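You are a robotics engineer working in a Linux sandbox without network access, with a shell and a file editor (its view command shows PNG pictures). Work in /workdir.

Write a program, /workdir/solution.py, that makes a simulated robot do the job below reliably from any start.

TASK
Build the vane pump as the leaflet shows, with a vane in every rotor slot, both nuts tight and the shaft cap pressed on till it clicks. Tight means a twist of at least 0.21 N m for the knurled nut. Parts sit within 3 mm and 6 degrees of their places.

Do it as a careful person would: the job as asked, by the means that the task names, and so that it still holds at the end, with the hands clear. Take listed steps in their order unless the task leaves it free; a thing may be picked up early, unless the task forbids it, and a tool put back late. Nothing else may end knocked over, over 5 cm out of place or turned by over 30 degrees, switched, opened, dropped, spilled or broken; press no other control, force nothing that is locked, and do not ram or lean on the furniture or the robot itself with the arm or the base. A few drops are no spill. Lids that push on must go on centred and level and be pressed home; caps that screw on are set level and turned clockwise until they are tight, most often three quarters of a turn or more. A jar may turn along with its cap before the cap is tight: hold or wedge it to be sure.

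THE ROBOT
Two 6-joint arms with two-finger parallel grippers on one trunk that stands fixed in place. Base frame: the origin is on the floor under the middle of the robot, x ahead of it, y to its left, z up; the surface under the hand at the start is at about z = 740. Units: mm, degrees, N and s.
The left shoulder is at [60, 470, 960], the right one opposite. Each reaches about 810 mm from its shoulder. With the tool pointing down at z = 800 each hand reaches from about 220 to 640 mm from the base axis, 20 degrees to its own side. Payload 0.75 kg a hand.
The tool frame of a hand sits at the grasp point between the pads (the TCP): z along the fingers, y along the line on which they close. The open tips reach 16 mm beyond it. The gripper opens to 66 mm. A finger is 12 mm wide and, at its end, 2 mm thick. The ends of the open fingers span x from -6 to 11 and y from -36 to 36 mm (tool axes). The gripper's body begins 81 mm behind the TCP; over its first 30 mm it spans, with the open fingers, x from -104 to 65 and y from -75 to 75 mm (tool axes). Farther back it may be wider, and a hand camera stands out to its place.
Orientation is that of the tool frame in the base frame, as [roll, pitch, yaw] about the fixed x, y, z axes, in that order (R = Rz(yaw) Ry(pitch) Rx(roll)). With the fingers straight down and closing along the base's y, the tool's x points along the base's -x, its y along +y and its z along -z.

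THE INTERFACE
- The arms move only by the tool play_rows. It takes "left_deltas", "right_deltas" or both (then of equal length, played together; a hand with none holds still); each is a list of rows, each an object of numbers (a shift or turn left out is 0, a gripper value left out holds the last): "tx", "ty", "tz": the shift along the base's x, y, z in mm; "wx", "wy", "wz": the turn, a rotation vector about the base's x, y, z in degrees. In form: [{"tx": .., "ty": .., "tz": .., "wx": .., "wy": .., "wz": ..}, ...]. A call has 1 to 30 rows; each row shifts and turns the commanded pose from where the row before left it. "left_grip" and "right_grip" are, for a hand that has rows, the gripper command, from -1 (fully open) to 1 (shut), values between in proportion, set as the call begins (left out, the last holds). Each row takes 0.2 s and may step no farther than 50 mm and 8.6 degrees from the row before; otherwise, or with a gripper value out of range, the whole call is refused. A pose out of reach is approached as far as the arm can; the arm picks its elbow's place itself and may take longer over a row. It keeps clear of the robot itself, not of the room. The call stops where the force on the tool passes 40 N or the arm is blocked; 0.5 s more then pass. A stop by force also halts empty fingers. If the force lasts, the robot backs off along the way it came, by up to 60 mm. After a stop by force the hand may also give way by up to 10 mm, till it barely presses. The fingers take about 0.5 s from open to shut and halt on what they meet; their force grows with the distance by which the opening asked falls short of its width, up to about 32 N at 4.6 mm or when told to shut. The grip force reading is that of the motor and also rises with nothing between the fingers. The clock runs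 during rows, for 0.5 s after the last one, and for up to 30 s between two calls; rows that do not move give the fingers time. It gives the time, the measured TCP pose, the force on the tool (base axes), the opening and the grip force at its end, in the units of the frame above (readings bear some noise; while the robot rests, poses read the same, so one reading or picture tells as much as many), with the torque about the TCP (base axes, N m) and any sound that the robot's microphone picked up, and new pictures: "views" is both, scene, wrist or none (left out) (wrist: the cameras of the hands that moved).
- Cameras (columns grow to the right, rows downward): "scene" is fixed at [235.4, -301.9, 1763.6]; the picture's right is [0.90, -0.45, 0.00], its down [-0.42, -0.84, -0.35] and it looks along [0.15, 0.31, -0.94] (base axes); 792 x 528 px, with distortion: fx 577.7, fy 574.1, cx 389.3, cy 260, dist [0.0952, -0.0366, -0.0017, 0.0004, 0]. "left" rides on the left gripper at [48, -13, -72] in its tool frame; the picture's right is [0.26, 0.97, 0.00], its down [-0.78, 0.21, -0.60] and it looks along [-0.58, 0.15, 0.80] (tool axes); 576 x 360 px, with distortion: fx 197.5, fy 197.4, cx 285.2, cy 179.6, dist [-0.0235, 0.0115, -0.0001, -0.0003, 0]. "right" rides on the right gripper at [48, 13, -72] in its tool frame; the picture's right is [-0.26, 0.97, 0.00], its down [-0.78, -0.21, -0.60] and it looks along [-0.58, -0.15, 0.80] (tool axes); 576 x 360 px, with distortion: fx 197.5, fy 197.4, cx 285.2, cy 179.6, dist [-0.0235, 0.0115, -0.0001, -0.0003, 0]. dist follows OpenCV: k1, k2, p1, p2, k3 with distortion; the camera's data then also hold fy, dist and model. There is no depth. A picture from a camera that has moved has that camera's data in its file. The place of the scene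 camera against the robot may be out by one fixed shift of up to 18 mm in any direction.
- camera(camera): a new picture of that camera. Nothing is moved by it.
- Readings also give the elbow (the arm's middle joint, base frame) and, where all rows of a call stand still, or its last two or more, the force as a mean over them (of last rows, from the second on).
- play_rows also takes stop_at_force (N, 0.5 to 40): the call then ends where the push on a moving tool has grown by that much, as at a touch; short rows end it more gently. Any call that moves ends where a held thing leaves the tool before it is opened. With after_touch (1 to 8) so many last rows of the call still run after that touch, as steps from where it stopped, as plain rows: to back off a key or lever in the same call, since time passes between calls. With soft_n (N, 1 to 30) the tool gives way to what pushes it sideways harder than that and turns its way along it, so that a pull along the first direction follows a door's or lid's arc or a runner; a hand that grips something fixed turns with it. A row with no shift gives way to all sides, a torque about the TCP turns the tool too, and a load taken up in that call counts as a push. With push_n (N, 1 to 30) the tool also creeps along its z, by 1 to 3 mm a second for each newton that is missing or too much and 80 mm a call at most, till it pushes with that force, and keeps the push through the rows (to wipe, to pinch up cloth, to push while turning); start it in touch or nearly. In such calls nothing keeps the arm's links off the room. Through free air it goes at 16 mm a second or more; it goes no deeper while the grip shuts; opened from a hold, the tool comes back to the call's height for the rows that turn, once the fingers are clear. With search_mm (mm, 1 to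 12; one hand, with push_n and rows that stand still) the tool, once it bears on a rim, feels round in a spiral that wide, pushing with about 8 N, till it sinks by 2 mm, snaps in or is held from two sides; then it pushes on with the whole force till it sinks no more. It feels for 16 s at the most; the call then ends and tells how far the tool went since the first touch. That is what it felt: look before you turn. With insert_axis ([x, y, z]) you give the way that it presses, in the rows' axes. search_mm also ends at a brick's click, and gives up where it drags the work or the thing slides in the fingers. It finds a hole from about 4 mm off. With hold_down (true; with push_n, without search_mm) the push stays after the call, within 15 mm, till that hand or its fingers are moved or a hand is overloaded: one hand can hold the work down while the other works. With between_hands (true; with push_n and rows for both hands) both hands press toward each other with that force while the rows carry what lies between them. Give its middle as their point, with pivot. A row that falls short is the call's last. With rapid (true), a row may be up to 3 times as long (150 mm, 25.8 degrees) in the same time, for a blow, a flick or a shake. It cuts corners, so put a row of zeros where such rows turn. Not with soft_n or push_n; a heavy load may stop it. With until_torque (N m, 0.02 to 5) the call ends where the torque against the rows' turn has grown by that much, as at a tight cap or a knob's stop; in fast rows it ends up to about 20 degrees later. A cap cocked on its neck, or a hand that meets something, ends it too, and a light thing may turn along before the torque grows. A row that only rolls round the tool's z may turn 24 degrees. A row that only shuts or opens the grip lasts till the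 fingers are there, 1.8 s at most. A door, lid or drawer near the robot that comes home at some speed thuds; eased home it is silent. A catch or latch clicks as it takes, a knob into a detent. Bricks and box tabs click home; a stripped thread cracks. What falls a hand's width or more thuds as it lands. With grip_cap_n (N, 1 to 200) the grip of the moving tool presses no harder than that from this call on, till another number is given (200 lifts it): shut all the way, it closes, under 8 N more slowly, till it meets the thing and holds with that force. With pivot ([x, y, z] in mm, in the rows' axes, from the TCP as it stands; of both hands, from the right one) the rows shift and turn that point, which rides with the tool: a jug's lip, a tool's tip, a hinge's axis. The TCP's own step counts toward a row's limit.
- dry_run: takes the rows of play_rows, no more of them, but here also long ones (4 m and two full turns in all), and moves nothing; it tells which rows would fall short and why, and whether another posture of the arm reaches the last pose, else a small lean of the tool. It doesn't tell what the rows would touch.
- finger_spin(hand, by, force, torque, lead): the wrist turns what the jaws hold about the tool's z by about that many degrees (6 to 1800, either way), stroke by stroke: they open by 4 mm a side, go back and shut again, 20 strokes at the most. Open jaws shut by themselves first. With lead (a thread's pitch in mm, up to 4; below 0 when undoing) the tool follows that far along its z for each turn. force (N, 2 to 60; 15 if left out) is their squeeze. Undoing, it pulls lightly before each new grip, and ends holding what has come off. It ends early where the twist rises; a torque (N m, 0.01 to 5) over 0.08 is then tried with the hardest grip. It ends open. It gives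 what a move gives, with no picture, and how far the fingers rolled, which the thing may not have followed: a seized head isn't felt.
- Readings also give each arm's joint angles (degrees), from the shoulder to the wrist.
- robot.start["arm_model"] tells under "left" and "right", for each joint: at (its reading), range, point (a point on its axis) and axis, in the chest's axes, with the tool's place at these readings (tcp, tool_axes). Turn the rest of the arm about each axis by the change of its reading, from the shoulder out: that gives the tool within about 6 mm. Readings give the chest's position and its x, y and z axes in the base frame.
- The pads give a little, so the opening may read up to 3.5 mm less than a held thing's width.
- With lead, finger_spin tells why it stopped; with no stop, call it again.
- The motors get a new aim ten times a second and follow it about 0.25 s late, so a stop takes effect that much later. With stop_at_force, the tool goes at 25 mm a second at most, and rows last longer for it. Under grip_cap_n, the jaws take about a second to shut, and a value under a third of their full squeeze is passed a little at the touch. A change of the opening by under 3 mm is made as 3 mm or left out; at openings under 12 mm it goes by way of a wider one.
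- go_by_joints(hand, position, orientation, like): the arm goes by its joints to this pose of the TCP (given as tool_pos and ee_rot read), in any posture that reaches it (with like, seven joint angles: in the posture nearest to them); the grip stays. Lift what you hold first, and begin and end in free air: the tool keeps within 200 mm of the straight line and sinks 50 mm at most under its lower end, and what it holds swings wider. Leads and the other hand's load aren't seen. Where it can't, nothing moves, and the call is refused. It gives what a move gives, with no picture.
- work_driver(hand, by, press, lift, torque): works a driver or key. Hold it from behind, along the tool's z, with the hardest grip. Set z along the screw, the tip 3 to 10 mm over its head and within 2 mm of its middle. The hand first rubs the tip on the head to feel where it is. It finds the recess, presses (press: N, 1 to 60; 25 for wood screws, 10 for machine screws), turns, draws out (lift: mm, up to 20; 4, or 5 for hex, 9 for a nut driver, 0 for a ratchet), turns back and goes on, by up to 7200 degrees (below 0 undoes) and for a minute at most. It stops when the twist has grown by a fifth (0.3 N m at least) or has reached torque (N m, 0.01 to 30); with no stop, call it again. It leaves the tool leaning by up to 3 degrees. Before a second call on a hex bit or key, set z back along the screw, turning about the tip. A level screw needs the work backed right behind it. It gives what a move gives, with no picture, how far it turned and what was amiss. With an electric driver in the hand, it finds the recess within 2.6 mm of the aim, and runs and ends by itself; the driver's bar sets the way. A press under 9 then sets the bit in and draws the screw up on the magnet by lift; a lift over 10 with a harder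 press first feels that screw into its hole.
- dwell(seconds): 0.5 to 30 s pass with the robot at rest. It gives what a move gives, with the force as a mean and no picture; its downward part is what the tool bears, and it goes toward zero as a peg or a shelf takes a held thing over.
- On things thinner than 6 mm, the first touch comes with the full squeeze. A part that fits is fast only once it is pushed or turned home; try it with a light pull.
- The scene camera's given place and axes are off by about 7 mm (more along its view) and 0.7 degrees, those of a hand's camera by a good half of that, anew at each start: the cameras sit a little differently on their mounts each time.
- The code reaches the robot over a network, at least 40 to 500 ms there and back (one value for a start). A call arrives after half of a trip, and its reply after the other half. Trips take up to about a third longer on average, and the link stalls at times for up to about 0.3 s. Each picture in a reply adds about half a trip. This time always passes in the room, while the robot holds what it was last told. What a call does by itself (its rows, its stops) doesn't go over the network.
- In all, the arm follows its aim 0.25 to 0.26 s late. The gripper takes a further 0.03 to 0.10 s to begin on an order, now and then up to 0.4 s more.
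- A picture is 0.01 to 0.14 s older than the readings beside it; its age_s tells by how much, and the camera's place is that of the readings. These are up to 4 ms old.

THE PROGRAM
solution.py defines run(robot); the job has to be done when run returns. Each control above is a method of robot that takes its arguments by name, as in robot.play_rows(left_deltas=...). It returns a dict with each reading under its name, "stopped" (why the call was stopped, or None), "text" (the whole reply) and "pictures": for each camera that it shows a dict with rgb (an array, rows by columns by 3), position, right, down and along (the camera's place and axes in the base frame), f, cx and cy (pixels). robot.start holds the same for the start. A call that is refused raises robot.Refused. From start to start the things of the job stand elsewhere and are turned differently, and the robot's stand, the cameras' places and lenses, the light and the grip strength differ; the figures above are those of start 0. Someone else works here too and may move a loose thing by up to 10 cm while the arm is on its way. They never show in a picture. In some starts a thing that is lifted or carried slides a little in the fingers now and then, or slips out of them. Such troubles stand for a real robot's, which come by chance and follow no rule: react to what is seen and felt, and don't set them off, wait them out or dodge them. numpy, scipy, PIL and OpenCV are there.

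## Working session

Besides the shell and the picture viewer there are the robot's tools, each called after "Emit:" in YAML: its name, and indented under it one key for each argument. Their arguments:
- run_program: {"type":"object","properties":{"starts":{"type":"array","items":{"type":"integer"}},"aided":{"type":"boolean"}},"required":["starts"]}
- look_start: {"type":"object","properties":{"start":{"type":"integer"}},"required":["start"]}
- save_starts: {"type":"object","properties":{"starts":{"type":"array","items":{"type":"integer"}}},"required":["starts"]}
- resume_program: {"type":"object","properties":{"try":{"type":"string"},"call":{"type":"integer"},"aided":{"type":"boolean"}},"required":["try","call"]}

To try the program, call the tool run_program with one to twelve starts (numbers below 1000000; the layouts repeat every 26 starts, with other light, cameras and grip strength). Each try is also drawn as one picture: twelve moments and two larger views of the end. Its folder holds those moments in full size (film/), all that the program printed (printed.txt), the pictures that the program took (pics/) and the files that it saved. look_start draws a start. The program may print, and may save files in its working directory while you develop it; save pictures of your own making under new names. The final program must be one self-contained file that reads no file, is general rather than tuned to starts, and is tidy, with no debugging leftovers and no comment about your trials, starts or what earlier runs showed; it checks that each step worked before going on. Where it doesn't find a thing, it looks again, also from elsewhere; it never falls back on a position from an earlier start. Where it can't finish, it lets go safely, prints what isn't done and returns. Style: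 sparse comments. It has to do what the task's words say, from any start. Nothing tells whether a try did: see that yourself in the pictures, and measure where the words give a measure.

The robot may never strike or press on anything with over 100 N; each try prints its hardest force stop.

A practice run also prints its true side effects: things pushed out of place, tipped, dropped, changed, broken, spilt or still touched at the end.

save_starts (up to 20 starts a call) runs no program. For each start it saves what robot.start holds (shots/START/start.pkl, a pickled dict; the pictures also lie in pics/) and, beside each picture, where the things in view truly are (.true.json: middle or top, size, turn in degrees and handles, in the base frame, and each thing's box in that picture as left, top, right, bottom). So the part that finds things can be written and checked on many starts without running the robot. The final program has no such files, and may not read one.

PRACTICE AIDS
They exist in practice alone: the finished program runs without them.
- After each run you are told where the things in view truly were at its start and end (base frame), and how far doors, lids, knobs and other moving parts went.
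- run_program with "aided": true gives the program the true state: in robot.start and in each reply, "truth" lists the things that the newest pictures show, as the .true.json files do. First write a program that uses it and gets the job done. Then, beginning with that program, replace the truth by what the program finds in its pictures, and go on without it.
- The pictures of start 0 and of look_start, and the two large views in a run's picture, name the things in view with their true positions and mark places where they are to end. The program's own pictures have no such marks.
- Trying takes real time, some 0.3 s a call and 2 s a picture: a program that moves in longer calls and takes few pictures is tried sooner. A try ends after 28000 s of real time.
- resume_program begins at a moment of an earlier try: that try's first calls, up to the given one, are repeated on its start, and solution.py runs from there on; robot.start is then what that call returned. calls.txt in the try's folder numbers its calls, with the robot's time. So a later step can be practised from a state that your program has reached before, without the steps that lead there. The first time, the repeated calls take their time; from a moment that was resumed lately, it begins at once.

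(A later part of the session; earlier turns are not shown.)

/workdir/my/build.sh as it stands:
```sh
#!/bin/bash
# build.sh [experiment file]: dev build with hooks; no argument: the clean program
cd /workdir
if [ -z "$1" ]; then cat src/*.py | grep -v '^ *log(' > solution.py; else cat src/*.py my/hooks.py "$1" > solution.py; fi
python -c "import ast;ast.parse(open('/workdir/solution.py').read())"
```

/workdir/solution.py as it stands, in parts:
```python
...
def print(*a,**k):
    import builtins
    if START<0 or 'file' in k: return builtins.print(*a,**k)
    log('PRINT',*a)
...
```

```bash
cd /workdir && cat src/k_build.py
```

```text
# ---------------------------------------------------------------- the pump, step by step

SWEEP = np.arange(0, 360, 10)
STROKES = range(-150, -20, 20)
NUT_SEAT, CAP_SEAT, PITCH, SLIP = 51.0, 62.0, 1.25, 840


class Builder(Fitter):
    def __init__(self, robot):
        super().__init__(robot)
        self.slots, self.slipped = None, collections.Counter()
        self.seats = {thing: Seat(self.base, flat(*at), entries, end) for thing, at, entries, end in (
            (self.pins[0], (*DOWELS[0], -12), (12,), 3),
            (self.pins[1], (*DOWELS[1], -12), (12,), 3),
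            (self.bronze, (0, 0, 0), (61, 44), 0),
            (self.shaft, (0, 0, -22), (30, 17, 13), 4),
            (self.rotor, (0, 0, 8), (64, 22), 0),
            (self.ring, (0, 0, 8), (53, 36, 22), 0),
            (self.steel, (0, 0, 30), (42, 31, 14), 0),
            (self.cover, (0, 0, 38), (34, 23, 6), 0),
            (self.nuts[0], (*STUDS[0], STUD_TOP - 2), (2,), -1),
            (self.nuts[1], (*STUDS[1], STUD_TOP - 2), (2,), -1),
            (self.cap, (0, 0, CAP_SEAT), (10,), 4))}

    def clear_away(self, thing):
        """Moves a loose part that would be out of reach behind the built-up pump."""
        stack = Body([(Shape().block(48, 29, 15, 0, 70), self.base.pose())])
        if thing.known and min(self.pick_costs(arm, thing, thing.pose(), hold, stack).min() + hold.price
                               for arm in self.arms.values() for hold in thing.kind.holds if hold.suits(UPRIGHT)) > 3:
            self.lay_handy(thing, self.seats[thing], self.places(thing, self.seats[thing]), True)

    def fit_part(self, thing):
        self.fit(thing, self.seats[thing])

    def fit_pin(self, pin):
        """A pin that no hand can take to the far hole changes hands in the near one."""
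        if pin is self.pins[0] and pin.parent is self.tray and self.plan(pin, self.seats[pin]).cost > EASY:
            self.fit(pin, self.seats[self.pins[1]])
        self.fit_part(pin)

    def stroke(self, thing, axis, grips, angles, arms=None):
        """The easiest turn of a thing by the first of angles that suits: cost, arm, first grip, angle.

        grips are tool poses on the axis, by azimuth and tilt."""
        width, best = thing.kind.holds[0].width, (np.inf, None, None, 0)
        for arm in arms or self.arms.values():
            cost = pose_costs(arm.name, axis @ grips, 35 * UP, 0, self.room(thing), width + 14, width) + grips[..., 2, 0].clip(0)
            roll = inverse(arm.name, axis @ grips)[..., [3, 5]]
            for k, angle in enumerate(angles):
                steps = [int(np.sign(angle)) * n for n in range(int(abs(angle) / 10 + 0.9) + 1)]
                total = np.max([np.roll(cost, -n, 0) for n in steps], 0) + 0.15 * k
                jumps = np.nan_to_num(np.abs(np.diff([np.roll(roll, -n, 0) for n in steps], axis=0))).max((0, -1), initial=0)
                total += np.where(jumps < 45, (jumps / 45) ** 2, np.inf)
                i = np.unravel_index(total.argmin(), total.shape)
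                best = min(best, (total[i], arm, grips[i], angle), key=lambda b: b[0])
        return best

    def wind(self, arm, axis, start, angle, free=False, step=8.0, **options):
        """Takes the tool from the pose start round a vertical axis."""
        n = int(abs(angle) / step) + 1
        path = inverse(arm.name, np.array([axis @ flat(yaw=angle * k / n) @ inv(axis) @ start for k in range(1, n + 1)]))
        if np.isnan(path).any():
            raise Trouble(f'the {arm.name} hand cannot make the turn')
        return arm.follow(path, free, **options)

    def take_hold(self, thing, axis, grip, angle, arm, width):
        """Brings the open fingers round a thing that is to be turned, and returns the hands that watch."""
        self.travel(arm, raised(axis.pose() @ grip, 26))
        eyes = self.watch(arm, xf(axis.pose() @ grip, PINCH), [axis.pose() @ flat(yaw=angle * k) @ grip for k in (0.5, 0, 1)])
        self.look([arm], self.base)
        arm.line(axis.pose() @ grip, 7, wait=2, **arm.fingers(width + 14))
        self.look([arm], self.base)
        arm.trim(axis.pose() @ grip, across=1.3, height=2)
        return eyes

    def rotor_yaw(self):
        return wrap(yaw_of(self.rotor.M), 60)

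    def turn_rotor(self, yaw):
        """Turns the rotor, by the top of its shaft, to a yaw within the play that both have."""
        axis, width, way = Seat(self.base, flat()), SHAFT.holds[0].width, np.sign(yaw - self.rotor_yaw())
        _, arm, grip, angle = self.stroke(self.shaft, axis.pose(), pinches(SWEEP, 60), [20 * way])
        if not arm:
            raise Trouble('no hand can turn the shaft')
        eyes = self.take_hold(self.shaft, axis, grip, angle, arm, width)
        arm.grip(0, 4)
        for _ in range(5 * arm.spans(width)):
            self.wind(arm, axis.pose(), arm.pose(), np.clip(yaw - self.rotor_yaw() + 2 * way, -7, 7))
            self.rotor.doubt((0.1, 0.1, 0, 0, 0, 4))
            self.look(eyes, self.base)
            log('   rotor %.1f' % self.rotor_yaw(), '%.2f' % self.rotor.score, true_of('slotted rotor', self.rotor.middle()))
            if (yaw - self.rotor_yaw()) * way < 1.5:
                self.wind(arm, axis.pose(), arm.pose(), -2.5 * way)
                break
        self.release(arm, width + 12)
        arm.line(raised(arm.pose(), 30), 8)

    def slot(self, k, yaw=0.0):
        """The seat of a vane, which may enter leaning so that the fingers miss the shaft and the studs."""
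        R = rz(60 * k + yaw)
        roomy = abs(wrap(yaw_of(self.rotor.M) + 60 * k, 180)) < 30
        ways = [(abs(side) / 15 + out / 35 + abs(spin) / 15 + 0.3 * (end > 13), R @ (side, out, spin), end)
                for side, out, spin in grid((0, 6, -6), (0, 7, 14, 21)[:3 + roomy], (0, 4, -4))
                for end in (13, 17.5) if end > 13 or not side and out < 8 * roomy + 1]
        return Seat(self.rotor, frame(R @ (16.6 if roomy else 16.1, 0, 0), R), (22,), 13, R @ (0.25, 0, 0), ways=ways)

    def share_slots(self):
        """Gives each vane the slot that it is most easily taken to."""
        costs = np.zeros((6, 6))
        for k in range(6):
            places = self.places(self.vanes[0], self.slot(k))
            costs[:, k] = [min(self.plan(vane, self.slot(k), places).cost, 4) for vane in self.vanes]
        log(costs.round(1))
        self.slots = dict(zip(self.vanes, linear_sum_assignment(costs)[1]))

    def handiest_yaw(self, vane):
        """The rotor's yaw at which the vane's slot is easiest to get at; None if the present one will do."""
        @functools.cache
        def cost(yaw):
            seat = self.slot(self.slots[vane], 0 if yaw is None else yaw - self.rotor_yaw())
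            return min(c.min() + hold.price for (_, hold), c in self.places(vane, seat).items()) + 0.6 * (yaw is not None)

        return min((None, 0, 7, -7), key=cost) if cost(None) > 2 else None

    def fit_vane(self, vane):
        if not self.slots:
            self.share_slots()
        yaw = self.handiest_yaw(vane)
        if yaw is not None:
            self.turn_rotor(yaw)
        self.fit(vane, self.slot(self.slots[vane]))

    def square_rotor(self, rotor):
        for _ in range(2):
            rotor.doubt((0.1, 0.1, 0, 0, 0, 2))
            self.look_at(rotor.middle(), 120, self.base)
            log('   rotor %.1f' % self.rotor_yaw(), true_of('slotted rotor', self.rotor.middle()))
            if abs(self.rotor_yaw()) < 3.5:
                return
            self.turn_rotor(0)

    def start_nut(self, nut):
        """Sets a nut on the tip of its stud and gives it the first turn."""
        arm, seat = self.fetch(nut, self.seats[nut])
        _, _, grip, angle = self.stroke(nut, seat.pose(), np.array([[flat(yaw=a) @ inv(nut.M)] for a in SWEEP]), STROKES, [arm])
        if angle:
            seat = seat.turned(grip @ nut.M)
        eyes = self.line_up(arm, seat, [seat.pose() @ flat(yaw=angle * k) @ inv(nut.M) for k in (0.5, 1)])
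        self.lower(seat, eyes)
        self.wind(arm, seat.pose(), self.above(arm, seat, 0), angle, push=2)
        self.let_go(seat, eyes)

    def tighten(self, nut):
        """Runs a nut down its stud, stroke by stroke, until it is so tight that the fingers keep slipping on it."""
        axis, hold = Seat(self.base, flat(*nut.M[:2, 3])), NUT.holds[0]
        _, arm, grip, widest = self.stroke(nut, axis.pose(NUT_SEAT), pinches(SWEEP, hold.height + 0.5), STROKES)
        if not arm:
            raise Trouble('no hand can turn the nut')
        log('stroke', arm.name, widest)
        eyes = self.take_hold(nut, axis, raised(grip, nut.M[2, 3]), widest, arm, hold.width)
        easy, lead = [0.5] * 3, np.zeros(3)
        for k in range(int(3500 / -widest) + 14):
            angle, pivot = max(widest, -70) if self.slipped[nut] else widest, shifted(axis.pose(), lead)
            reply = self.wind(arm, pivot, raised(pivot, nut.M[2, 3]) @ grip, angle, push=2.0 * (nut.M[2, 3] > STUD_TOP - 3),
                              wait=3, **arm.fingers(0))
            if not arm.spans(hold.width):
                raise Trouble('the fingers have lost the nut')
            # On a tight nut the wrist bears more twist and trails its aim.
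            short = delta(axis.pose() @ flat(yaw=angle) @ grip, arm.pose())[5]
            effort = short / 1.6 + reply[arm.name + '_moment'][2] / 0.2
            nut.M[2, 3] = max(nut.M[2, 3] + PITCH * angle / 360, NUT_SEAT)
            if nut.M[2, 3] > NUT_SEAT + 1.5:
                easy.append(effort)
            elif nut.M[2, 3] == NUT_SEAT or effort > np.median(easy) + 0.8:
                self.slipped[nut] -= angle
            log('   NUT', k, 'z %.1f' % nut.M[2, 3], 'o %.1f' % arm.hand.opening, 'short %.1f' % short, 'effort %.1f' % effort, self.slipped[nut], S(lead), S(reply[arm.name + '_force'], 0), true_of('knurled nut', nut.middle()))
            if self.slipped[nut] >= SLIP:
                break
            self.wind(arm, pivot, raised(pivot, nut.M[2, 3]) @ flat(yaw=angle) @ grip, -angle, wait=3,
                      **arm.fingers(hold.width + 14))
            miss = xf(arm.pose(), PINCH) - xf(axis.pose(nut.M[2, 3]) @ grip, PINCH)
            lead = np.clip(lead - 0.5 * miss, -5, 5)
            if k % 4 == 1:
                self.gauge(nut, eyes)
        self.release(arm, hold.width + 14)
        arm.line(raised(arm.pose(), 40), 8)
        self.gauge(nut, eyes)
        if self.slipped[nut] < SLIP or nut.score < 0.35:
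            raise Trouble('the nut is not tight')

    def gauge(self, nut, eyes):
        """Sees how far down its stud a nut is."""
        nut.doubt((0.1, 0.1, 0.9, 0.2, 0.2, 0))
        self.look(eyes, self.base)
        log('      seen %.1f' % nut.M[2, 3], '%.2f' % nut.score, true_of('knurled nut', nut.middle()))
        if nut.M[2, 3] > NUT_SEAT + 2:
            self.slipped[nut] = 0

    def fit_nut(self, nut):
        if nut.parent is not self.base or nut in self.begun:
            self.start_nut(nut)
        self.tighten(nut)

    def fit_cap(self, cap):
        """Sets the cap on the shaft and presses it down till it clicks."""
        if self.clicked and cap.parent is self.base and self.seats[cap].holds(cap):
            return
        arm, seat = self.fetch(cap, self.seats[cap])
        eyes = self.line_up(arm, seat)
        self.clicked = False
        self.lower(seat, eyes)
        for push in (5, 9, 13, 17, 22, 27):
            if not self.clicked:
                self.see_load(eyes, self.base, jolt=3)
                log('   CAP', push, S(seat.offset(cap)))
                arm.line(self.above(arm, seat, 0), 2, free=False, push=push)
        self.let_go(seat, eyes)
        if not self.clicked:
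            raise Trouble('the cap has not clicked')

    def steps(self):
        """The leaflet's steps: what each is called, what does it, and its part."""
        return ([(f'fitting dowel pin {k + 1}', self.fit_pin, pin) for k, pin in enumerate(self.pins)]
                + [(f'fitting the {t.kind.name}', self.fit_part, t) for t in (self.bronze, self.shaft, self.rotor, self.ring)]
                + [(f'fitting vane {k + 1}', self.fit_vane, vane) for k, vane in enumerate(self.vanes)]
                + [('squaring the rotor', self.square_rotor, self.rotor)]
                + [(f'fitting the {t.kind.name}', self.fit_part, t) for t in (self.steel, self.cover)]
                + [(f'tightening nut {k + 1}', self.fit_nut, nut) for k, nut in enumerate(self.nuts)]
                + [('pressing the cap on', self.fit_cap, self.cap)])

    def do(self, name, step, thing):
        for attempt in range(6):
            try:
                if attempt:
                    self.recover(thing)
                return step(thing)
            except Lost:
                raise
            except (Trouble, self.robot.Refused) as trouble:
                print(f'{name}: {trouble}')
        raise Trouble(f'{name}: given up')

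    def prepare(self):
        self.survey()
        for thing in (*self.nuts, self.cap, self.cover):
            self.do(f'moving the {thing.kind.name}', self.clear_away, thing)

    def withdraw(self):
        for arm in self.arms.values():
            try:
                self.free_hand(arm)
                self.go_home(arm)
            except (Trouble, self.robot.Refused) as trouble:
                print(trouble)


def run(robot):
    builder = Builder(robot)
    steps = builder.steps()
    try:
        builder.prepare()
        while steps:
            builder.do(*steps[0])
            steps.pop(0)
    except (Trouble, robot.Refused) as trouble:
        print(trouble)
    builder.withdraw()
    print('Not done: ' + ', '.join(name for name, _, _ in steps) if steps else 'The pump is built.')
```

```bash
cd /workdir && cat src/i_cell.py
```

```text
# ---------------------------------------------------------------- the robot in its room

TABLE_AREA, LEAFLET_AREA = (225, 790, -600, 640), (560, 900, -350, 350)
LEANS = {**dict.fromkeys(PLATES, (9, 9)), **dict.fromkeys((NUT, CAP, ROTOR), (2, 3))}
FIRM, TUMBLED = (0.3, 0.15), (4, 10)
LEVELS = (0, 10, 15, 18, 26)
IN_PLACE = (0.2, 0.2, 0.05, 0.3, 0.3, 0.5)


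def area_round(point, reach):
    return max(point[0] - reach, TABLE_AREA[0]), point[0] + reach, point[1] - reach, point[1] + reach


class Cell:
    def __init__(self, robot):
        self.robot, self.world = robot, World()
        self.arms = {name: Arm(self, name) for name in SIDES}
        self.clicked = False
        self.take(robot.start)
        self.base, self.tray, self.board, self.leaflet, self.ring, self.cover, self.cap, *self.nuts = (
            Thing(self.world, kind) for kind in (BASE, TRAY, BOARD, LEAFLET, RING, COVER, CAP, NUT, NUT))
        *self.pins, self.shaft, self.rotor = (Thing(self.world, kind) for kind, _ in TRAY_PLACES[:4])
        self.vanes = [Thing(self.world, VANE) for _ in range(6)]
        self.bronze, self.steel = (Thing(self.world, kind) for kind, _ in BOARD_PLACES)
        self.views = {}

    def take(self, reply):
        for arm in self.arms.values():
            arm.take(reply)
        heard = ' '.join(line for line in reply.get('text', '').split('\n') if line.startswith('heard'))
        self.clicked |= 'snap' in heard or 'click' in heard
        return reply

    def other(self, arm):
        return self.arms['left' if arm.name == 'right' else 'right']

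    def room(self, *without):
        held = [arm.load for arm in self.arms.values()]
        return STAND + Body([(t.kind.shape, t.pose()) for t in self.world.known() if t not in without and t not in held])

    def snap(self, *arms):
        reply = self.take(self.robot.play_rows(views='wrist', **{arm.name + '_deltas': [{}] for arm in arms}))
        return {arm: reply['pictures'].get(arm.name) or self.robot.camera(camera=arm.name)['pictures'][arm.name]
                for arm in arms}

    def look(self, arms, *focus, jolt=1.0):
        """Takes pictures with the hands' cameras and fits the things in focus, the loads and what lies near."""
        for t in self.world.things:
            t.score = t.size = 0.0
        loads = [arm.load for arm in self.arms.values() if arm.load]
        for load in loads:
            load.doubt(pinch_doubt(load.M, 0.2 * jolt, 0.6 * jolt))
        for arm, picture in self.snap(*arms).items():
            self.views[arm] = View(picture)
        for arm in arms:
            self.fit_view(arm, [t.root() for t in focus], loads)

    def fit_view(self, arm, focus, loads):
        view, camera = self.views[arm], arm.hand.camera
        rays = {t: camera.pose()[:3, 3] - t.middle() for t in self.world.known()
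                if t.root() is t and t is not self.leaflet and t not in focus + loads}
        near = [t for t, ray in rays.items() if norm(ray) < min(180 + t.kind.radius, 2.2 * ray[2])]
        for lead in sorted(dict.fromkeys(focus + loads), key=lambda t: t.parent is not arm.hand):
            if lead in loads:
                wideners = [lambda: lead.doubt(pinch_doubt(lead.M, 3, 7, lead.parent.opening))]
            else:
                wideners = [arm.hand.loosen] + [arm.hand.unlearn] * (lead is self.base)
            least = 0.4 if lead not in loads else 0.36 if lead.size < 10 else 0.45
            self.world.observe(view, camera, self.world.group(lead), least, *wideners)
        for lead in near:
            self.world.observe(view, camera, self.world.group(lead), 0.62)

    def go(self, arm, goal):
        """Takes a hand to goal by a clear way, if there is one."""
        other = arm_body(self.other(arm))
        free = hand_body(max(arm.hand.opening, arm.asked), arm.load).clearance(goal[None], other)[0] > 2
        if free and arm.burden(arm.hand.joints()) > HEAVY + 10 and (corners := tuck(arm, self.room() + other)):
            arm.follow(joint_path(corners))
        corners = find_way(arm, goal, self.room() + other) if free else None
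        if corners is None:
            return False
        if arm.follow(joint_path(corners))['stopped']:
            raise Trouble(f'the {arm.name} hand was stopped on its way')
        if norm(delta(arm.pose(), goal)[:3]) > 4:
            arm.settle(arm.aim)
        return norm(delta(arm.pose(), goal)[:3]) < 30

    def go_home(self, arm):
        return self.go(arm, home_pose(arm.name))

    def get_to(self, arm, goal):
        """Takes a hand to goal, sending the other one home if it is in the way."""
        if self.go(arm, goal):
            return True
        other = self.other(arm)
        return (self.go_home(other) or self.go_home(arm) and self.go_home(other)) and self.go(arm, goal)

    def travel(self, arm, goal):
        if not self.get_to(arm, goal):
            raise Trouble(f'the {arm.name} hand finds no clear way')

    def make_room(self, arm, poses):
        other = self.other(arm)
        if hand_body(OPEN, arm.load).clearance(np.array(poses), arm_body(other)).min() < 2:
            self.go_home(other)

    def calibrate(self, arm):
        done = 0
        for opening in (OPEN, 22, 44, 56, 32):
            arm.grip(opening, 4)
            done += self.world.calibrate(self.snap(arm)[arm], arm.hand)
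            if done == 2:
                break
        arm.grip(OPEN)
        if not done:
            raise Trouble(f'the {arm.name} camera does not show its fingers')

    def ground(self, points):
        """The height of what lies uppermost at points of the table."""
        heights = TABLE + np.arange(125)
        columns = (points * (1, 1, 0))[:, None] + np.outer(heights, UP)
        inside = np.any([s.distance(columns) < 0.1 for s in self.room().solids if s.radius > 32], 0)
        return np.where(inside, heights, TABLE).max(-1)

    def sightings(self, view, camera, thing, area, lean, anyhow=False):
        """Where a view may show a thing that stands on the table, or that lies anyhow on anything."""
        kind, thing.known = thing.kind, False
        twins = [t.middle() for t in self.world.known() if t.kind is kind]

        def likely(pose):
            middle = xf(pose, kind.middle)
            if any(norm((middle - twin)[:2]) < kind.high[0] + 6 for twin in twins):
                return False
            x, y, _ = xf(inv(self.leaflet.pose()), middle)
            if kind.holds and self.leaflet.known and abs(y) < 212 and x > (-25 if kind.colour == 'metal' else 0):
                return False
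            under = self.ground(xf(pose, kind.spots)) - xf(pose, kind.shape.skin)[:, 2].min() if len(levels) > 1 else [0]
            return min(under) < 4 and max(under) > -4

        levels = [BODY_TOP if kind is BASE else TABLE + 7 if kind in PLATES else TABLE]
        if anyhow and kind in SMALL:
            levels = [*(TABLE + np.array(LEVELS)), *self.ground(self.base.pose()[None, :3, 3])]
        rests = [flat(z=z) @ rest for z in levels for rest in (kind.rests if thing.fell else kind.rests[:1])]
        return self.world.find(view, camera, kind, rests, area, lean, likely)

    def seek(self, view, camera, thing, area=TABLE_AREA, least=0.5, anyhow=False):
        """Looks for a thing in a view, and enters it."""
        kind, lean = thing.kind, LEANS.get(thing.kind, FIRM)
        found = self.sightings(view, camera, thing, area, lean, anyhow)
        if not found or found[0][0] < least:
            return False
        score, pose, level = found[0]
        if kind in (BASE, BOARD, TRAY) and yaw_of(pose) > 0:
            pose, level = pose @ flat(yaw=180), level @ flat(yaw=180)
        self.world.enter(view, camera, thing, (score, pose, level), lean)
        contents = {TRAY: zip(self.pins + [self.shaft, self.rotor] + self.vanes, TRAY_PLACES),
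                    BOARD: zip((self.bronze, self.steel), BOARD_PLACES)}
        for part, (_, M) in contents.get(kind, ()):
            if not part.seen:
                part.put(thing, M, IN_PLACE)
        return True

    def inspect(self, arm, target, distance, apart=None):
        """Brings a hand's camera to look down on target, from another side than apart; False if it has no such view."""
        views, room = viewpoints(arm.name, target, (distance, distance + 40), (50, 65, 80), (14,)), self.room()
        q, eyes = inverse(arm.name, views), views[:, :3, 3] + views[:, :3, :3] @ CAMERA[arm.name][:3, 3]
        cost = strain(q) + np.nan_to_num(np.abs(q - arm.hand.joints())).max(1) / 100 + 0.6 * views[:, 2, 2]
        if apart is not None:
            cost += 8 * np.maximum((eyes - target) @ (apart - target) / norm(eyes - target, axis=1) / norm(apart - target) - 0.6, 0)
        order = np.argsort(cost)[:min((cost < np.inf).sum(), 50)]
        if len(order):
            screens, marks = [s for s in room.solids if s.distance(target) > 0], target + np.array(grid((-7, 0, 7), (-7, 0, 7), [1]))
            cost[order] += 2 * crowding(hand_body(OPEN, arm.load).clearance(views[order], room), 20, FAR)
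            cost[order] += [3 * hidden(screens, eyes[i], marks).mean() for i in order]
        return any(cost[i] < np.inf and self.get_to(arm, views[i]) for i in sorted(order, key=lambda i: cost[i])[:3])

    def nearest(self, point):
        return self.arms['left' if point[1] > 0 else 'right']

    def look_at(self, point, distance, *focus, apart=None):
        """Looks down on a point with the nearer hand that can, and returns that hand."""
        distance += 0 if self.base.known and self.tray.known else 70
        for arm in self.nearest(point), self.other(self.nearest(point)):
            if not arm.load and self.inspect(arm, point, distance, apart):
                self.look([arm], *focus)
                return arm
        return None

    def looks_round(self, point, distance, *focus):
        """Looks at a point from one side and then from another; yields the hand that has looked."""
        eye = None
        for _ in range(2):
            if arm := self.look_at(point, distance, *focus, apart=eye):
                eye = arm.hand.camera.pose()[:3, 3]
                yield arm

    def seek_near(self, arm, thing, point, reach, least):
        return self.seek(self.views[arm], arm.hand.camera, thing, area_round(point, reach), least, True)

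    def identify(self, arm, thing):
        """Whether a loose plate is the one it is taken for; if the latest picture has another, that is entered instead."""
        alike = [t for t in (self.ring, self.steel, self.cover) if t.root() is not self.base]
        if thing not in alike or thing.parent:
            return True
        camera, pose = arm.hand.camera, thing.pose()
        shots = [(self.views[arm], inv(camera.pose()), self.world.solids_but(camera, BOARD, RING, STEEL, COVER))]
        fits = {t: fit_shots(t.kind, pose @ flat(z=thing.kind.spots[0, 2] - t.kind.spots[0, 2]), shots) for t in alike}
        other = max(alike, key=lambda t: fits[t][1])
        log('   identify', *['%s %.2f' % (nm(t), fits[t][1]) for t in alike])
        if fits[other][1] < max(fits[thing][1] + 0.1, 0.65):
            return True
        if not other.known or norm(other.middle() - thing.middle()) > 25:
            other.put(None, fits[other][2], np.zeros(6))
            other.unsettle(3, 5, 5, 3)
        thing.known = thing.seen = False
        return False

    def borne_out(self, thing):
        """Looks at a thing from near, and forgets it if it is neither there nor close by."""
        point = thing.middle()
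        thing.unsettle(3, 0, 0, 0)
        arm = self.look_at(point, 150, thing)
        thing.known = bool(arm) and (thing.score > 0.48 or self.seek_near(arm, thing, point, 70, 0.58))
        return thing.known and self.identify(arm, thing)

    def overviews(self):
        """Pictures from the scene camera, with the arms parked so that each shows what the ones before hid."""
        eye, points = self.world.scene.pose()[:3, 3], np.array(grid(range(260, 700, 30), range(-500, 530, 30), [TABLE]))
        for _ in range(3):
            if len(points):
                for name, arm in self.arms.items():
                    self.go(arm, min(parks(name), key=lambda pose: shadow(name, pose, eye, points).sum()))
                points = points[np.any([shadow(name, arm.pose(), eye, points) for name, arm in self.arms.items()], 0)]
                yield View(self.robot.camera(camera='scene')['pictures']['scene'])

    def pinpoint(self, thing, point):
        """Looks at a point from two sides, and enters a fallen thing in the pose that both pictures bear out best."""
        kind, shots, guesses, room = thing.kind, [], [], self.room()
        for way, arm in zip((1, -1), self.looks_round(point, 140)):
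            view, camera = self.views[arm], arm.hand.camera
            shots.append((view, inv(camera.pose()), self.world.solids_but(camera, BOARD)))
            guesses += [(f[1], way) for f in self.sightings(view, camera, thing, area_round(point, 45), TUMBLED, True)[:7]]
        body = Body([(kind.shape, np.eye(4))])
        fits = [fit_shots(kind, pose, shots[::way]) for pose, way in guesses]
        log('   fits', *['%.0f/%.2f/t%.0f/%.0f' % (f[0], f[1], tilt_of(f[2]), body.clearance(f[2][None], room)[0]) for f in sorted(fits, key=lambda f: -f[0])[:5]])
        fits = [f for f in fits if f[1] > 0.5 and -5 < body.clearance(f[2][None], room)[0] < 7]
        if not fits:
            return False
        self.enter_fallen(thing, max(fits, key=lambda f: f[0])[2])
        self.world.observe(view, camera, [thing], 0.45)
        return True

    def enter_fallen(self, thing, pose):
        """Enters a thing at a pose, level on its ground if it is nearly so; of like ends the handier is its top."""
        kind, point = thing.kind, xf(pose, thing.kind.middle)
        if kind in (PIN, VANE, ROTOR) and pose[:3, 2] @ (shoulder(self.nearest(point).name) - point + 1000 * UP) < 0:
            pose = pose @ frame(kind.height * UP, ry(180))
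        if kind is not VANE and abs(pose[2, 2]) < 0.7:
            pose = pose @ flat(yaw=heading(-pose[2, :2]))
        level = kind.level(pose, self.ground(xf(pose, kind.spots)).max())
        rests = norm(kind.attitude(level) - kind.attitude(pose)) < 0.15 and norm(xf(level, kind.middle) - point) < 4.5
        thing.put(None, level if rests else pose, np.zeros(6))
        thing.unsettle(*((3, 0.5, 0.7, 3) if rests else (3, 2, 3, 3)))

    def follow_up(self, view, camera, thing, area, least, tried):
        """Looks for a thing in a view and then from near; tried lists the places that proved wrong."""
        if not thing.fell or thing.kind not in SMALL:
            return self.seek(view, camera, thing, area, least, True) and self.borne_out(thing)
        most = len(tried) + 3
        for score, pose, _ in self.sightings(view, camera, thing, area, TUMBLED, True):
            point = xf(pose, thing.kind.middle)
            if score > least - 0.13 and len(tried) < most and all(norm(point - p) > 22 for p in tried):
                tried.append(point)
                log('   try', S(point, 0), '%.2f' % score)
                if self.pinpoint(thing, point):
                    return True
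        return False

    def seek_about(self, thing, point, distance, tried, apart=None):
        arm = self.look_at(point, distance, apart=apart)
        return bool(arm) and self.follow_up(self.views[arm], arm.hand.camera, thing, area_round(point, 160), 0.45, tried)

    def locate(self, thing):
        """Finds a thing anew: round about where it was, then from the scene camera, then all over the table."""
        holder, last, tried = thing.parent, [thing.middle()] if thing.seen else [], []
        if thing.known and holder in (self.tray, self.board):
            self.look_at(last[0], 220, holder)
            if holder.score < 0.4:
                self.locate(holder)
                self.look_at(thing.middle(), 180, thing)
            if thing.score > 0.48:
                return
        thing.known = False
        for point in last:
            point, camera = point * (1, 1, 0) + UP * (TABLE + 20), self.nearest(point).hand.camera
            if self.seek_about(thing, point, 200, tried) or self.seek_about(thing, point, 250, tried, camera.pose()[:3, 3]):
                return
        if any(self.follow_up(view, self.world.scene, thing, TABLE_AREA, 0.4, tried) for view in self.overviews()):
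            return
        thing.fell = True
        places = np.array(grid((350, 560), range(-450, 500, 225), [TABLE + 10]))
        for point in sorted(places, key=lambda p: norm(p - last[0]) if last else 0):
            if self.seek_about(thing, point, 210, tried):
                return
        raise Lost(f'the {thing.kind.name} is nowhere to be seen')

    def survey(self):
        self.world.scene.put(None, View(self.robot.start['pictures']['scene']).pose, (16, 16, 20, 0.7, 0.7, 0.7))
        for name, arm in self.arms.items():
            arm.jump(home_pose(name))
            self.calibrate(arm)
        things = (self.leaflet, self.tray, self.base, self.board, self.cover, self.ring, self.cap, *self.nuts)
        for view in self.overviews():
            for thing in things:
                if not thing.known:
                    area = LEAFLET_AREA if thing is self.leaflet else TABLE_AREA
                    self.seek(view, self.world.scene, thing, area, 0.55 if thing.kind in LEANS else 0.4)
            if all(thing.known for thing in things):
                break
        for thing in (self.board, self.base, self.tray):
            if thing.known:
                self.look_at(thing.middle(), 230, thing)
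            if not thing.known or thing.score < 0.4:
                self.locate(thing)
        arm = self.other(self.nearest(self.base.middle()))
        if self.inspect(arm, self.base.middle(), 200):
            self.look([arm], self.base)
```

```bash
cd /workdir && cat src/c_parts.py; my/build.sh && python -c "
import importlib.util,sys
s=importlib.util.spec_from_file_location('s','solution.py');m=importlib.util.module_from_spec(s);s.loader.exec_module(m);print('ok')"; grep -n "log(\|true_of\| S(" solution.py
```

```text
# ---------------------------------------------------------------- the things of the job

STUDS = ((35, 13), (-35, -13))
DOWELS = ((-35, 13), (35, -13))
STUD_TOP = 61.0
BODY_TOP = TABLE + 62
OPEN = 66.0
UPRIGHT = np.eye(4)


class Hold:
    """A way to take a thing that lies in a rest: across width, at x along it, with the fingertips down to height.

    A spare hold only serves to move the thing to a handier place."""

    def __init__(self, width, height, azimuths=(0,), curved=False, x=0.0, tilts=(-40, 65), roll=0, price=0.0, spare=False,
                 rest=UPRIGHT):
        self.width, self.height, self.azimuths, self.curved = width, height, np.array(azimuths), curved
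        self.x, self.tilts, self.roll, self.price, self.spare, self.rest = x, tilts, roll, price, spare, rest
        self.wide, self.loose = min(width + (12 if x else 18), OPEN), min(width + (7 if curved or width > 20 else 4.5), OPEN)

    def suits(self, pose):
        return abs(tilt_of(pose) - tilt_of(self.rest)) < 45


class Kind:
    """A kind of thing. Its frame stands at the middle of its foot; spots are points of its colour.

    It looks the same turned by period (0: round). Its rests are the ways it can lie, upright first."""

    def __init__(self, name, shape, colour, spots, period, weight=0.0, *holds):
        self.name, self.shape, self.colour, self.period = name, shape, colour, period
        self.spots, self.weight, self.holds = np.array(spots, float), weight, holds
        self.rests = list({rest.tobytes(): rest for rest in [UPRIGHT] + [hold.rest for hold in holds]}.values())
        self.low, self.high = shape.skin.min(0), shape.skin.max(0)
        self.height = self.high[2]
        self.middle = (self.low + self.high) / 2
        self.radius = norm(self.high - self.middle)
        self.slant = max(3, 100 / self.radius)

    def attitude(self, pose):
        """Which of its own directions is up at a pose, with those that look alike taken as one."""
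        x, y, z = pose[2, :3]
        return np.abs([x, y, z]) if self.period == 180 else np.array([np.hypot(x, y), 0, z])

    def level(self, pose, height):
        """The nearest pose in which it rests on level ground at a height."""
        rest = min(self.rests, key=lambda r: norm(self.attitude(r) - self.attitude(pose)))
        return flat(*xf(pose, self.middle)[:2], height, heading(pose[:3, :3] @ rest[0, :3])) @ rest

    def depth(self, hold):
        """How far the fingertips reach down past the top."""
        return xf(hold.rest, self.shape.skin)[:, 2].max() - hold.height


def grid(xs, ys, zs):
    return list(itertools.product(xs, ys, zs))


def plate(height, bevel, bore=None, ports=False):
    s = Shape().block(48, 29, 15.5, 0, height, bevel=bevel)
    for z in (0, height):
        for stud, dowel in zip(STUDS, DOWELS):
            s.arc(stud, 4.4, z).arc(dowel, 3.2, z)
        if bore:
            s.arc((0, 0), bore[0], z, r2=bore[1])
        for x, y, _ in grid((-15, 15), (-8.8, 8.8), [0] * ports):
            s.arc((x, y), 2.2, z)
    return s


def body():
    s = Shape().block(48, 29, 15.5, -10.5, 0, edges='ts', bevel=0.2).block(47, 28, 15, -47, -10.5, edges='')
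    s.block(87.3, 57.2, 4.5, -62, -47, edges='t').block(71, 25, 10, -47, -38, edges='').arc((0, 0), 7.1, 0)
    for stud, dowel, side in zip(STUDS, DOWELS, (1, -1)):
        s.rod(3.8, 0, STUD_TOP - 1.5, stud, 's').rod(2.75, STUD_TOP - 1.5, STUD_TOP, stud, 't').arc(dowel, 3.05, 0)
        s.block(11, 5, 0, -35, -13, (19 * side, -34), edges='')
        s.path([(19.1 * side + 9.5 * np.cos(a), -39.7, 9.5 * np.sin(a) - 24.1) for a in np.arange(0, 361, 15) * DEG])
        s.path([(x * side, -29.1, z) for x, z in ((10.8, -2.8), (27.1, -2.8), (27.1, -10.4), (10.8, -10.4), (10.8, -2.8))])
    return s


def rotor():
    s = Shape().rod(21.5, 0, 22, edges='s', bevel=0.3)
    for k in range(6):
        M = flat(yaw=60 * k)
        s.arc((0, 0), 21.2, 21.7, 60 * k + 8, 60 * k + 52).arc((0, 0), 21.2, 0.3, 60 * k + 7, 60 * k + 53)
        s.path(xf(M, [(21, 2.5, 21.7), (9.5, 2.5, 21.7), (9.5, -2.5, 21.7), (21, -2.5, 21.7)]))
        s.path(xf(M, [(6.4, 3.6, 21.7), (6.4, -3.6, 21.7)]))
        for side in (2.3, -2.3):
            s.path(xf(M, [(21.4, side, 1), (21.4, side, 21)]))
    return s


def shaft():
    s = Shape().rod(5.1, 0, 13, edges='bs').rod(7, 13, 30, bevel=0.3).rod(6.7, 30, 52, edges='s')
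    return s.rod(5.8, 52, 94, edges='ts', bevel=0.5)


def board():
    s = Shape().block(124, 98, 0, 0, 10)
    for x in (-89, -41, 41, 89):
        s.block(4, 90, 0, 10, 18, (x, 0), edges='t')
    return s


def tray():
    s = Shape().block(110, 64.3, 5.5, 0, 26, (0, -0.7), bevel=0.3)
    return s.arc((-90, 39), 4, 26).arc((-50, 39), 4, 26).arc((0, 39), 8, 26)


def leaflet():
    corners = [(x, y, z) for x, z in ((0, 0), (149, 257)) for y in (-210, 210)]
    s = Shape().path([corners[k] for k in (0, 1, 3, 2, 0)]).hull(corners + [(200, -210, 0), (200, 210, 0)])
    s.skin = np.vstack([s.skin, s.P[::4]])
    return s


def stand():
    """The robot's own stand, which the hands have to keep clear of."""
    s = Shape().block(190, 650, 0, TABLE, 850, (-8, 0), edges='')
    s.skin = np.array(grid([182], range(-650, 651, 15), [850]), float)
    return s.rod(70, TABLE, 1010, (60, 470), '').rod(70, TABLE, 1010, (60, -470), '')


def round_holds(width, height):
    return [Hold(width, height, curved=True, roll=roll, price=abs(roll) / 12, spare=bool(roll)) for roll in (0, 8, -8, 15, -15)]


def side_hold(width, height, x, length, radius, yaw=0, **more):
    """A hold on a thing that lies with its top toward x and its axis at the height radius."""
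    return Hold(width, height, (0, 180), x=x, rest=frame((-length / 2, 0, radius), ry(90) @ rz(yaw)), **more)


def tumbled_holds(width, x, length):
    return (side_hold(width, width / 2 - 6.5, x, length, width / 2, curved=True, spare=True),
            Hold(width, 2, curved=True, spare=True, rest=frame(UP * length, rx(180))))


def plate_spots(z):
    return grid((-40, -24, 0, 24, 40), (-22, 22), [z]) + grid((-42, -28, 28, 42), [0], [z])


BASE = Kind('pump body', body(), 'dark', grid((-75, -40, 0, 40, 75), (-51, 49), [-47]) + grid((-80, 80), (-30, 0, 30), [-47]), 180)
TRAY = Kind('tray', tray(), 'blue', grid(range(-100, 101, 40), (-56, -20, 10, 56), [26]), 360)
BOARD = Kind('board', board(), 'wood', grid((-114, -65, -15, 15, 65, 114), (-92, -50, 0, 50, 92), [10]), 180)
LEAFLET = Kind('leaflet', leaflet(), 'paper', [(0.58 * z, y, z) for z in (8, 60, 120, 180) for y in range(-195, 196, 65)], 360)
PIN = Kind('dowel pin', Shape().rod(3, 0, 56, bevel=0.35), 'metal', grid([0], [0], range(4, 56, 6)), 0, 0.1,
           Hold(6, 45, curved=True), side_hold(6, 0.4, 15, 56, 3, curved=True))
SHAFT = Kind('shaft', shaft(), 'metal', grid([0], [0], range(5, 94, 7)), 60, 0.8, Hold(11.6, 70, range(0, 60, 10), True),
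             side_hold(11.6, 1, 15, 94, 7, curved=True))
ROTOR = Kind('rotor', rotor(), 'metal', [rz(30 + 60 * k) @ (15, 0, 22) for k in range(6)], 60, 2.2,
             Hold(43, 10, (-10, 0, 10), True), tumbled_holds(43, 2, 22)[0])
VANE = Kind('vane', Shape().block(5.8, 2.1, 0, 0, 22, bevel=0.25), 'brown', grid((-3, 3), [0], (4, 11, 18)), 180, 0.0,
            Hold(4.2, 14), Hold(4.2, 16, (0, 180), x=4, price=0.4), Hold(11.6, 15, (90,), price=0.3),
            side_hold(11.6, 0.4, 4, 22, 2.1, 90, spare=True), side_hold(4.2, 2, 4, 22, 5.8, spare=True))
BRONZE = Kind('bronze plate', plate(8, 0.3, (7.5, 7.5), True), 'bronze', plate_spots(8), 180, 3.4, Hold(58, 1))
RING = Kind('cam ring', plate(22, 0.3, (25.7, 22.6)), 'iron', grid((-42, -30, 30, 42), (-21, 0, 21), [22]), 180, 5.2,
            Hold(58, 8), Hold(24, 12, (90, -90), x=36, tilts=(-25, 35), price=1.5, spare=True))
STEEL = Kind('steel plate', plate(8, 0.3, (6.5, 6.5), True), 'grey', plate_spots(8), 180, 3.1, Hold(58, 1))
COVER = Kind('cover', plate(13, 0.6).rod(14.3, 13, 18.5, bevel=0.3).arc((0, 0), 5.9, 18.5), 'pale', plate_spots(13), 180, 2.0,
             Hold(58, 2.5), Hold(28.6, 13, range(0, 180, 20), True, tilts=(-30, 40), price=1.0, spare=True))
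NUT = Kind('nut', Shape().rod(14, 10, 22, bevel=0.6).rod(8.7, 0, 10, edges='bs').arc((0, 0), 4.1, 22), 'brass',
           grid((-8, 8), (-8, 8), [17]) + [(0, 0, 12)], 0, 0.5, *round_holds(28, 11.5), *tumbled_holds(28, 5, 22))
CAP = Kind('cap', Shape().rod(9, 0, 16, bevel=0.6).arc((0, 0), 5.9, 0), 'red', grid((-4, 4), (-4, 4), [10]), 0, 0.0,
           *round_holds(18, 5), *tumbled_holds(18, 1, 16))
PLATES, SLENDER = (BRONZE, RING, STEEL, COVER), (PIN, SHAFT)
SMALL = (PIN, SHAFT, ROTOR, VANE, NUT, CAP)

TRAY_PLACES = ([(PIN, flat(x, 39, 10)) for x in (-90, -50)] + [(SHAFT, flat(0, 39, 4)), (ROTOR, flat(70, 33, 26))]
               + [(VANE, flat(x, -43, 19, 90)) for x in range(-90, 91, 36)])
BOARD_PLACES = [(BRONZE, flat(65, -52, 18)), (STEEL, flat(65, 52, 18))]

# Colours as middle and spread of log(red / green), log(blue / green) and log(green).
TABLE_TINT = (-0.29, -0.23)
COLOURS = {
    'blue': ((-0.42, 0.58, 4.4), (0.3, 0.25, 1.0)),
    'wood': ((0.3, -0.52, 4.8), (0.14, 0.25, 0.7)),
    'bronze': ((0.4, -0.8, 4.7), (0.17, 0.33, 0.8)),
    'brown': ((0.5, -0.4, 4.0), (0.24, 0.4, 0.9)),
    'brass': ((0.12, -0.9, 4.9), (0.14, 0.32, 0.8)),
    'red': ((1.1, -0.1, 4.1), (0.42, 0.25, 0.9)),
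    'dark': ((0.0, 0.02, 3.5), (0.16, 0.16, 0.6)),
    'iron': ((-0.02, 0.02, 3.9), (0.16, 0.16, 0.7)),
    'grey': ((0.0, 0.02, 4.7), (0.12, 0.15, 0.55)),
    'pale': ((0.0, -0.03, 5.2), (0.1, 0.14, 0.45)),
    'paper': ((0.02, -0.08, 5.3), (0.1, 0.13, 0.4)),
    'metal': ((-0.05, -0.03, 4.8), (0.16, 0.16, 0.8)),
}

# ---------------------------------------------------------------- the hand, in its tool frame

PINCH = np.array([3.1, 0.0, 12.0])
CAMERA = {'right': frame((48.3, 12.8, -72.3), Rotation.from_matrix(
    [[-0.2561, -0.7757, -0.5768], [0.9667, -0.2056, -0.1527], [0, -0.5967, 0.8025]]).as_matrix())}
CAMERA['left'] = np.diag([1, -1, 1, 1]) @ CAMERA['right'] @ np.diag([-1, 1, 1, 1])


@functools.lru_cache(None)
def hand_shape(opening):
    s = Shape()
    for side in (1, -1):
        def finger(points):
            return (np.array(points, float) + (0, opening / 2, 0)) * (1, side, 1)
        s.path(finger([(8.6, 3.3, 14.0), (17.7, 23.4, -32.0)])).path(finger([(-2.6, 0.2, 13.9), (-25.7, 6.7, -50.2)]))
        s.path(finger([(7.2, -0.05, 16.3), (-0.8, -0.05, 16.3)]))
        waist = grid((19.4, -22.3), (5.7, 27.2), [-40.5])
        tip = grid((8.1, -1.8), (0, 2.1), [16.3])
        s.hull(finger(np.vstack(np.linspace(tip, waist, 17))))
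        s.hull(finger(waist + [(x, y, z) for x, z in ((29, -44), (36, -56), (35, -72), (20, -84), (-32, -65), (-28, -84))
                               for y in (6, 32)]))
    s.hull(grid((-34, 27), (-77, 77), (-79, -130))).hull(grid((30, 68), (-25, 25), (-70, -102)))
    return s.hull(grid((-109, -30), (-30, 30), (-80, -160))).hull(grid((-40, 40), (-40, 40), (-130, -230)))


ok
419:# Colours as middle and spread of log(red / green), log(blue / green) and log(green).
486:        r, g, b = cv2.split(np.log(cv2.GaussianBlur(self.rgb.astype(np.float32), (0, 0), 0.7) + 4))
```

Emit:
run_program:
  starts: [220,221]

```text
start 220: the program crashed; ended at 20 s after 13 calls; force stops 0; side effects: none; picture: runs/041_start220/film.png
truly, at the start (base frame, mm): bronze wear plate middle [485.0, 117.0, 762.0], turned -96.0 degrees; cam ring middle [352.0, 152.0, 751.0], turned 19.0 degrees; steel port plate middle [589.0, 106.0, 762.0], turned -96.0 degrees; pump cover middle [569.0, 262.0, 767.0], turned -158.0 degrees; dowel pin middle [504.0, -301.0, 778.0], turned -103.0 degrees; dowel pin middle [494.0, -340.0, 778.0], turned -103.0 degrees; pump shaft middle [483.0, -389.0, 791.0], turned -103.0 degrees; slotted rotor middle [461.0, -456.0, 777.0], turned -103.0 degrees; pump vane middle [424.0, -283.0, 770.0], turned -13.0 degrees; pump vane middle [415.0, -318.0, 770.0], turned -13.0 degrees; pump vane middle [407.0, -353.0, 770.0], turned -13.0 degrees; pump vane middle [399.0, -388.0, 770.0], turned -13.0 degrees; pump vane middle [391.0, -423.0, 770.0], turned -13.0 degrees; pump vane middle [382.0, -458.0, 770.0], turned -13.0 degrees; knurled nut middle [380.0, -24.0, 751.0], turned -39.0 degrees; knurled nut middle [346.0, -202.0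, 751.0], turned 57.0 degrees
truly, at the end (base frame, mm): bronze wear plate middle [485.0, 117.0, 762.0], turned -96.0 degrees; cam ring middle [352.0, 152.0, 751.0], turned 19.0 degrees; steel port plate middle [589.0, 106.0, 762.0], turned -96.0 degrees; pump cover middle [569.0, 262.0, 767.0], turned -158.0 degrees; dowel pin middle [504.0, -301.0, 778.0], turned -103.0 degrees; dowel pin middle [494.0, -340.0, 778.0], turned -103.0 degrees; pump shaft middle [483.0, -389.0, 791.0], turned -103.0 degrees; slotted rotor middle [461.0, -456.0, 777.0], turned -103.0 degrees; pump vane middle [424.0, -283.0, 770.0], turned -13.0 degrees; pump vane middle [415.0, -318.0, 770.0], turned -13.0 degrees; pump vane middle [407.0, -353.0, 770.0], turned -13.0 degrees; pump vane middle [399.0, -388.0, 770.0], turned -13.0 degrees; pump vane middle [391.0, -423.0, 770.0], turned -13.0 degrees; pump vane middle [382.0, -458.0, 770.0], turned -13.0 degrees; knurled nut middle [380.0, -24.0, 751.0], turned -39.0 degrees; knurled nut middle [346.0, -202.0, 751.0], turned 57.0 degrees
the left camera does not show its fingers
Traceback (most recent call last):
  File "solution.py", line 2585, in run
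    builder.withdraw()
    ~~~~~~~~~~~~~~~~^^
  File "solution.py", line 2570, in withdraw
    self.go_home(arm)
    ~~~~~~~~~~~~^^^^^
  File "solution.py", line 1588, in go_home
    return self.go(arm, home_pose(arm.name))
           ~~~~~~~^^^^^^^^^^^^^^^^^^^^^^^^^^
  File "solution.py", line 1581, in go
    if arm.follow(joint_path(corners))['stopped']:
       ~~~~~~~~~~^^^^^^^^^^^^^^^^^^^^^
  File "solution.py", line 1183, in follow
    at, aim, way, run, aims = start, np.clip(self.aim, rest - band, rest + band), np.zeros(6), np.zeros(6), []
                                     ~~~~~~~^^^^^^^^^^^^^^^^^^^^^^^^^^^^^^^^^^^^
TypeError: '>=' not supported between instances of 'NoneType' and 'float'

start 221: the program ran to its end; ended at 818 s after 430 calls; force stops 0; side effects: none; picture: runs/041_start221/film.png
truly, at the start (base frame, mm): bronze wear plate middle [450.0, 275.0, 762.0], turned -76.0 degrees; cam ring middle [566.0, 87.0, 758.0], turned 50.0 degrees; steel port plate middle [551.0, 300.0, 762.0], turned -76.0 degrees; pump cover middle [407.0, 453.0, 761.0], turned 21.0 degrees; dowel pin middle [647.0, -139.0, 778.0], turned -95.0 degrees; dowel pin middle [643.0, -179.0, 778.0], turned -95.0 degrees; pump shaft middle [638.0, -229.0, 791.0], turned -95.0 degrees; slotted rotor middle [626.0, -298.0, 777.0], turned -95.0 degrees; pump vane middle [565.0, -132.0, 770.0], turned -5.0 degrees; pump vane middle [562.0, -168.0, 770.0], turned -5.0 degrees; pump vane middle [558.0, -203.0, 770.0], turned -5.0 degrees; pump vane middle [555.0, -239.0, 770.0], turned -5.0 degrees; pump vane middle [552.0, -275.0, 770.0], turned -5.0 degrees; pump vane middle [548.0, -311.0, 770.0], turned -5.0 degrees; knurled nut middle [491.0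, -51.0, 752.0], turned 120.0 degrees; knurled nut middle [377.0, -294.0, 751.0], turned 90.0 degrees
truly, at the end (base frame, mm): bronze wear plate middle [480.0, 50.0, 806.0], turned -90.0 degrees; cam ring middle [480.0, 50.0, 821.0], turned 90.0 degrees; steel port plate middle [551.0, 300.0, 762.0], turned -76.0 degrees; pump cover middle [407.0, 453.0, 761.0], turned 21.0 degrees; dowel pin middle [493.0, 85.0, 818.0], turned -34.0 degrees; dowel pin middle [467.0, 15.0, 818.0], turned -56.0 degrees; pump shaft middle [480.0, 50.0, 827.0], turned -89.0 degrees; slotted rotor middle [480.0, 50.0, 821.0], turned 31.0 degrees; pump vane middle [565.0, -132.0, 770.0], turned -5.0 degrees; pump vane middle [562.0, -168.0, 770.0], turned -5.0 degrees; pump vane middle [558.0, -203.0, 770.0], turned -5.0 degrees; pump vane middle [555.0, -239.0, 770.0], turned -5.0 degrees; pump vane middle [552.0, -275.0, 770.0], turned -5.0 degrees; pump vane middle [548.0, -311.0, 770.0], turned -5.0 degrees; knurled nut middle [491.0, -51.0, 752.0], turned 120.0 degrees; knurled nut middle [377.0, -294.0, 751.0], turned 90.0 degrees
fitting the cam ring: the cam ring has slipped from the fingers
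the cam ring is nowhere to be seen
Not done: fitting the cam ring, fitting vane 1, fitting vane 2, fitting vane 3, fitting vane 4, fitting vane 5, fitting vane 6, squaring the rotor, fitting the steel plate, fitting the cover, tightening nut 1, tightening nut 2, pressing the cap on
```

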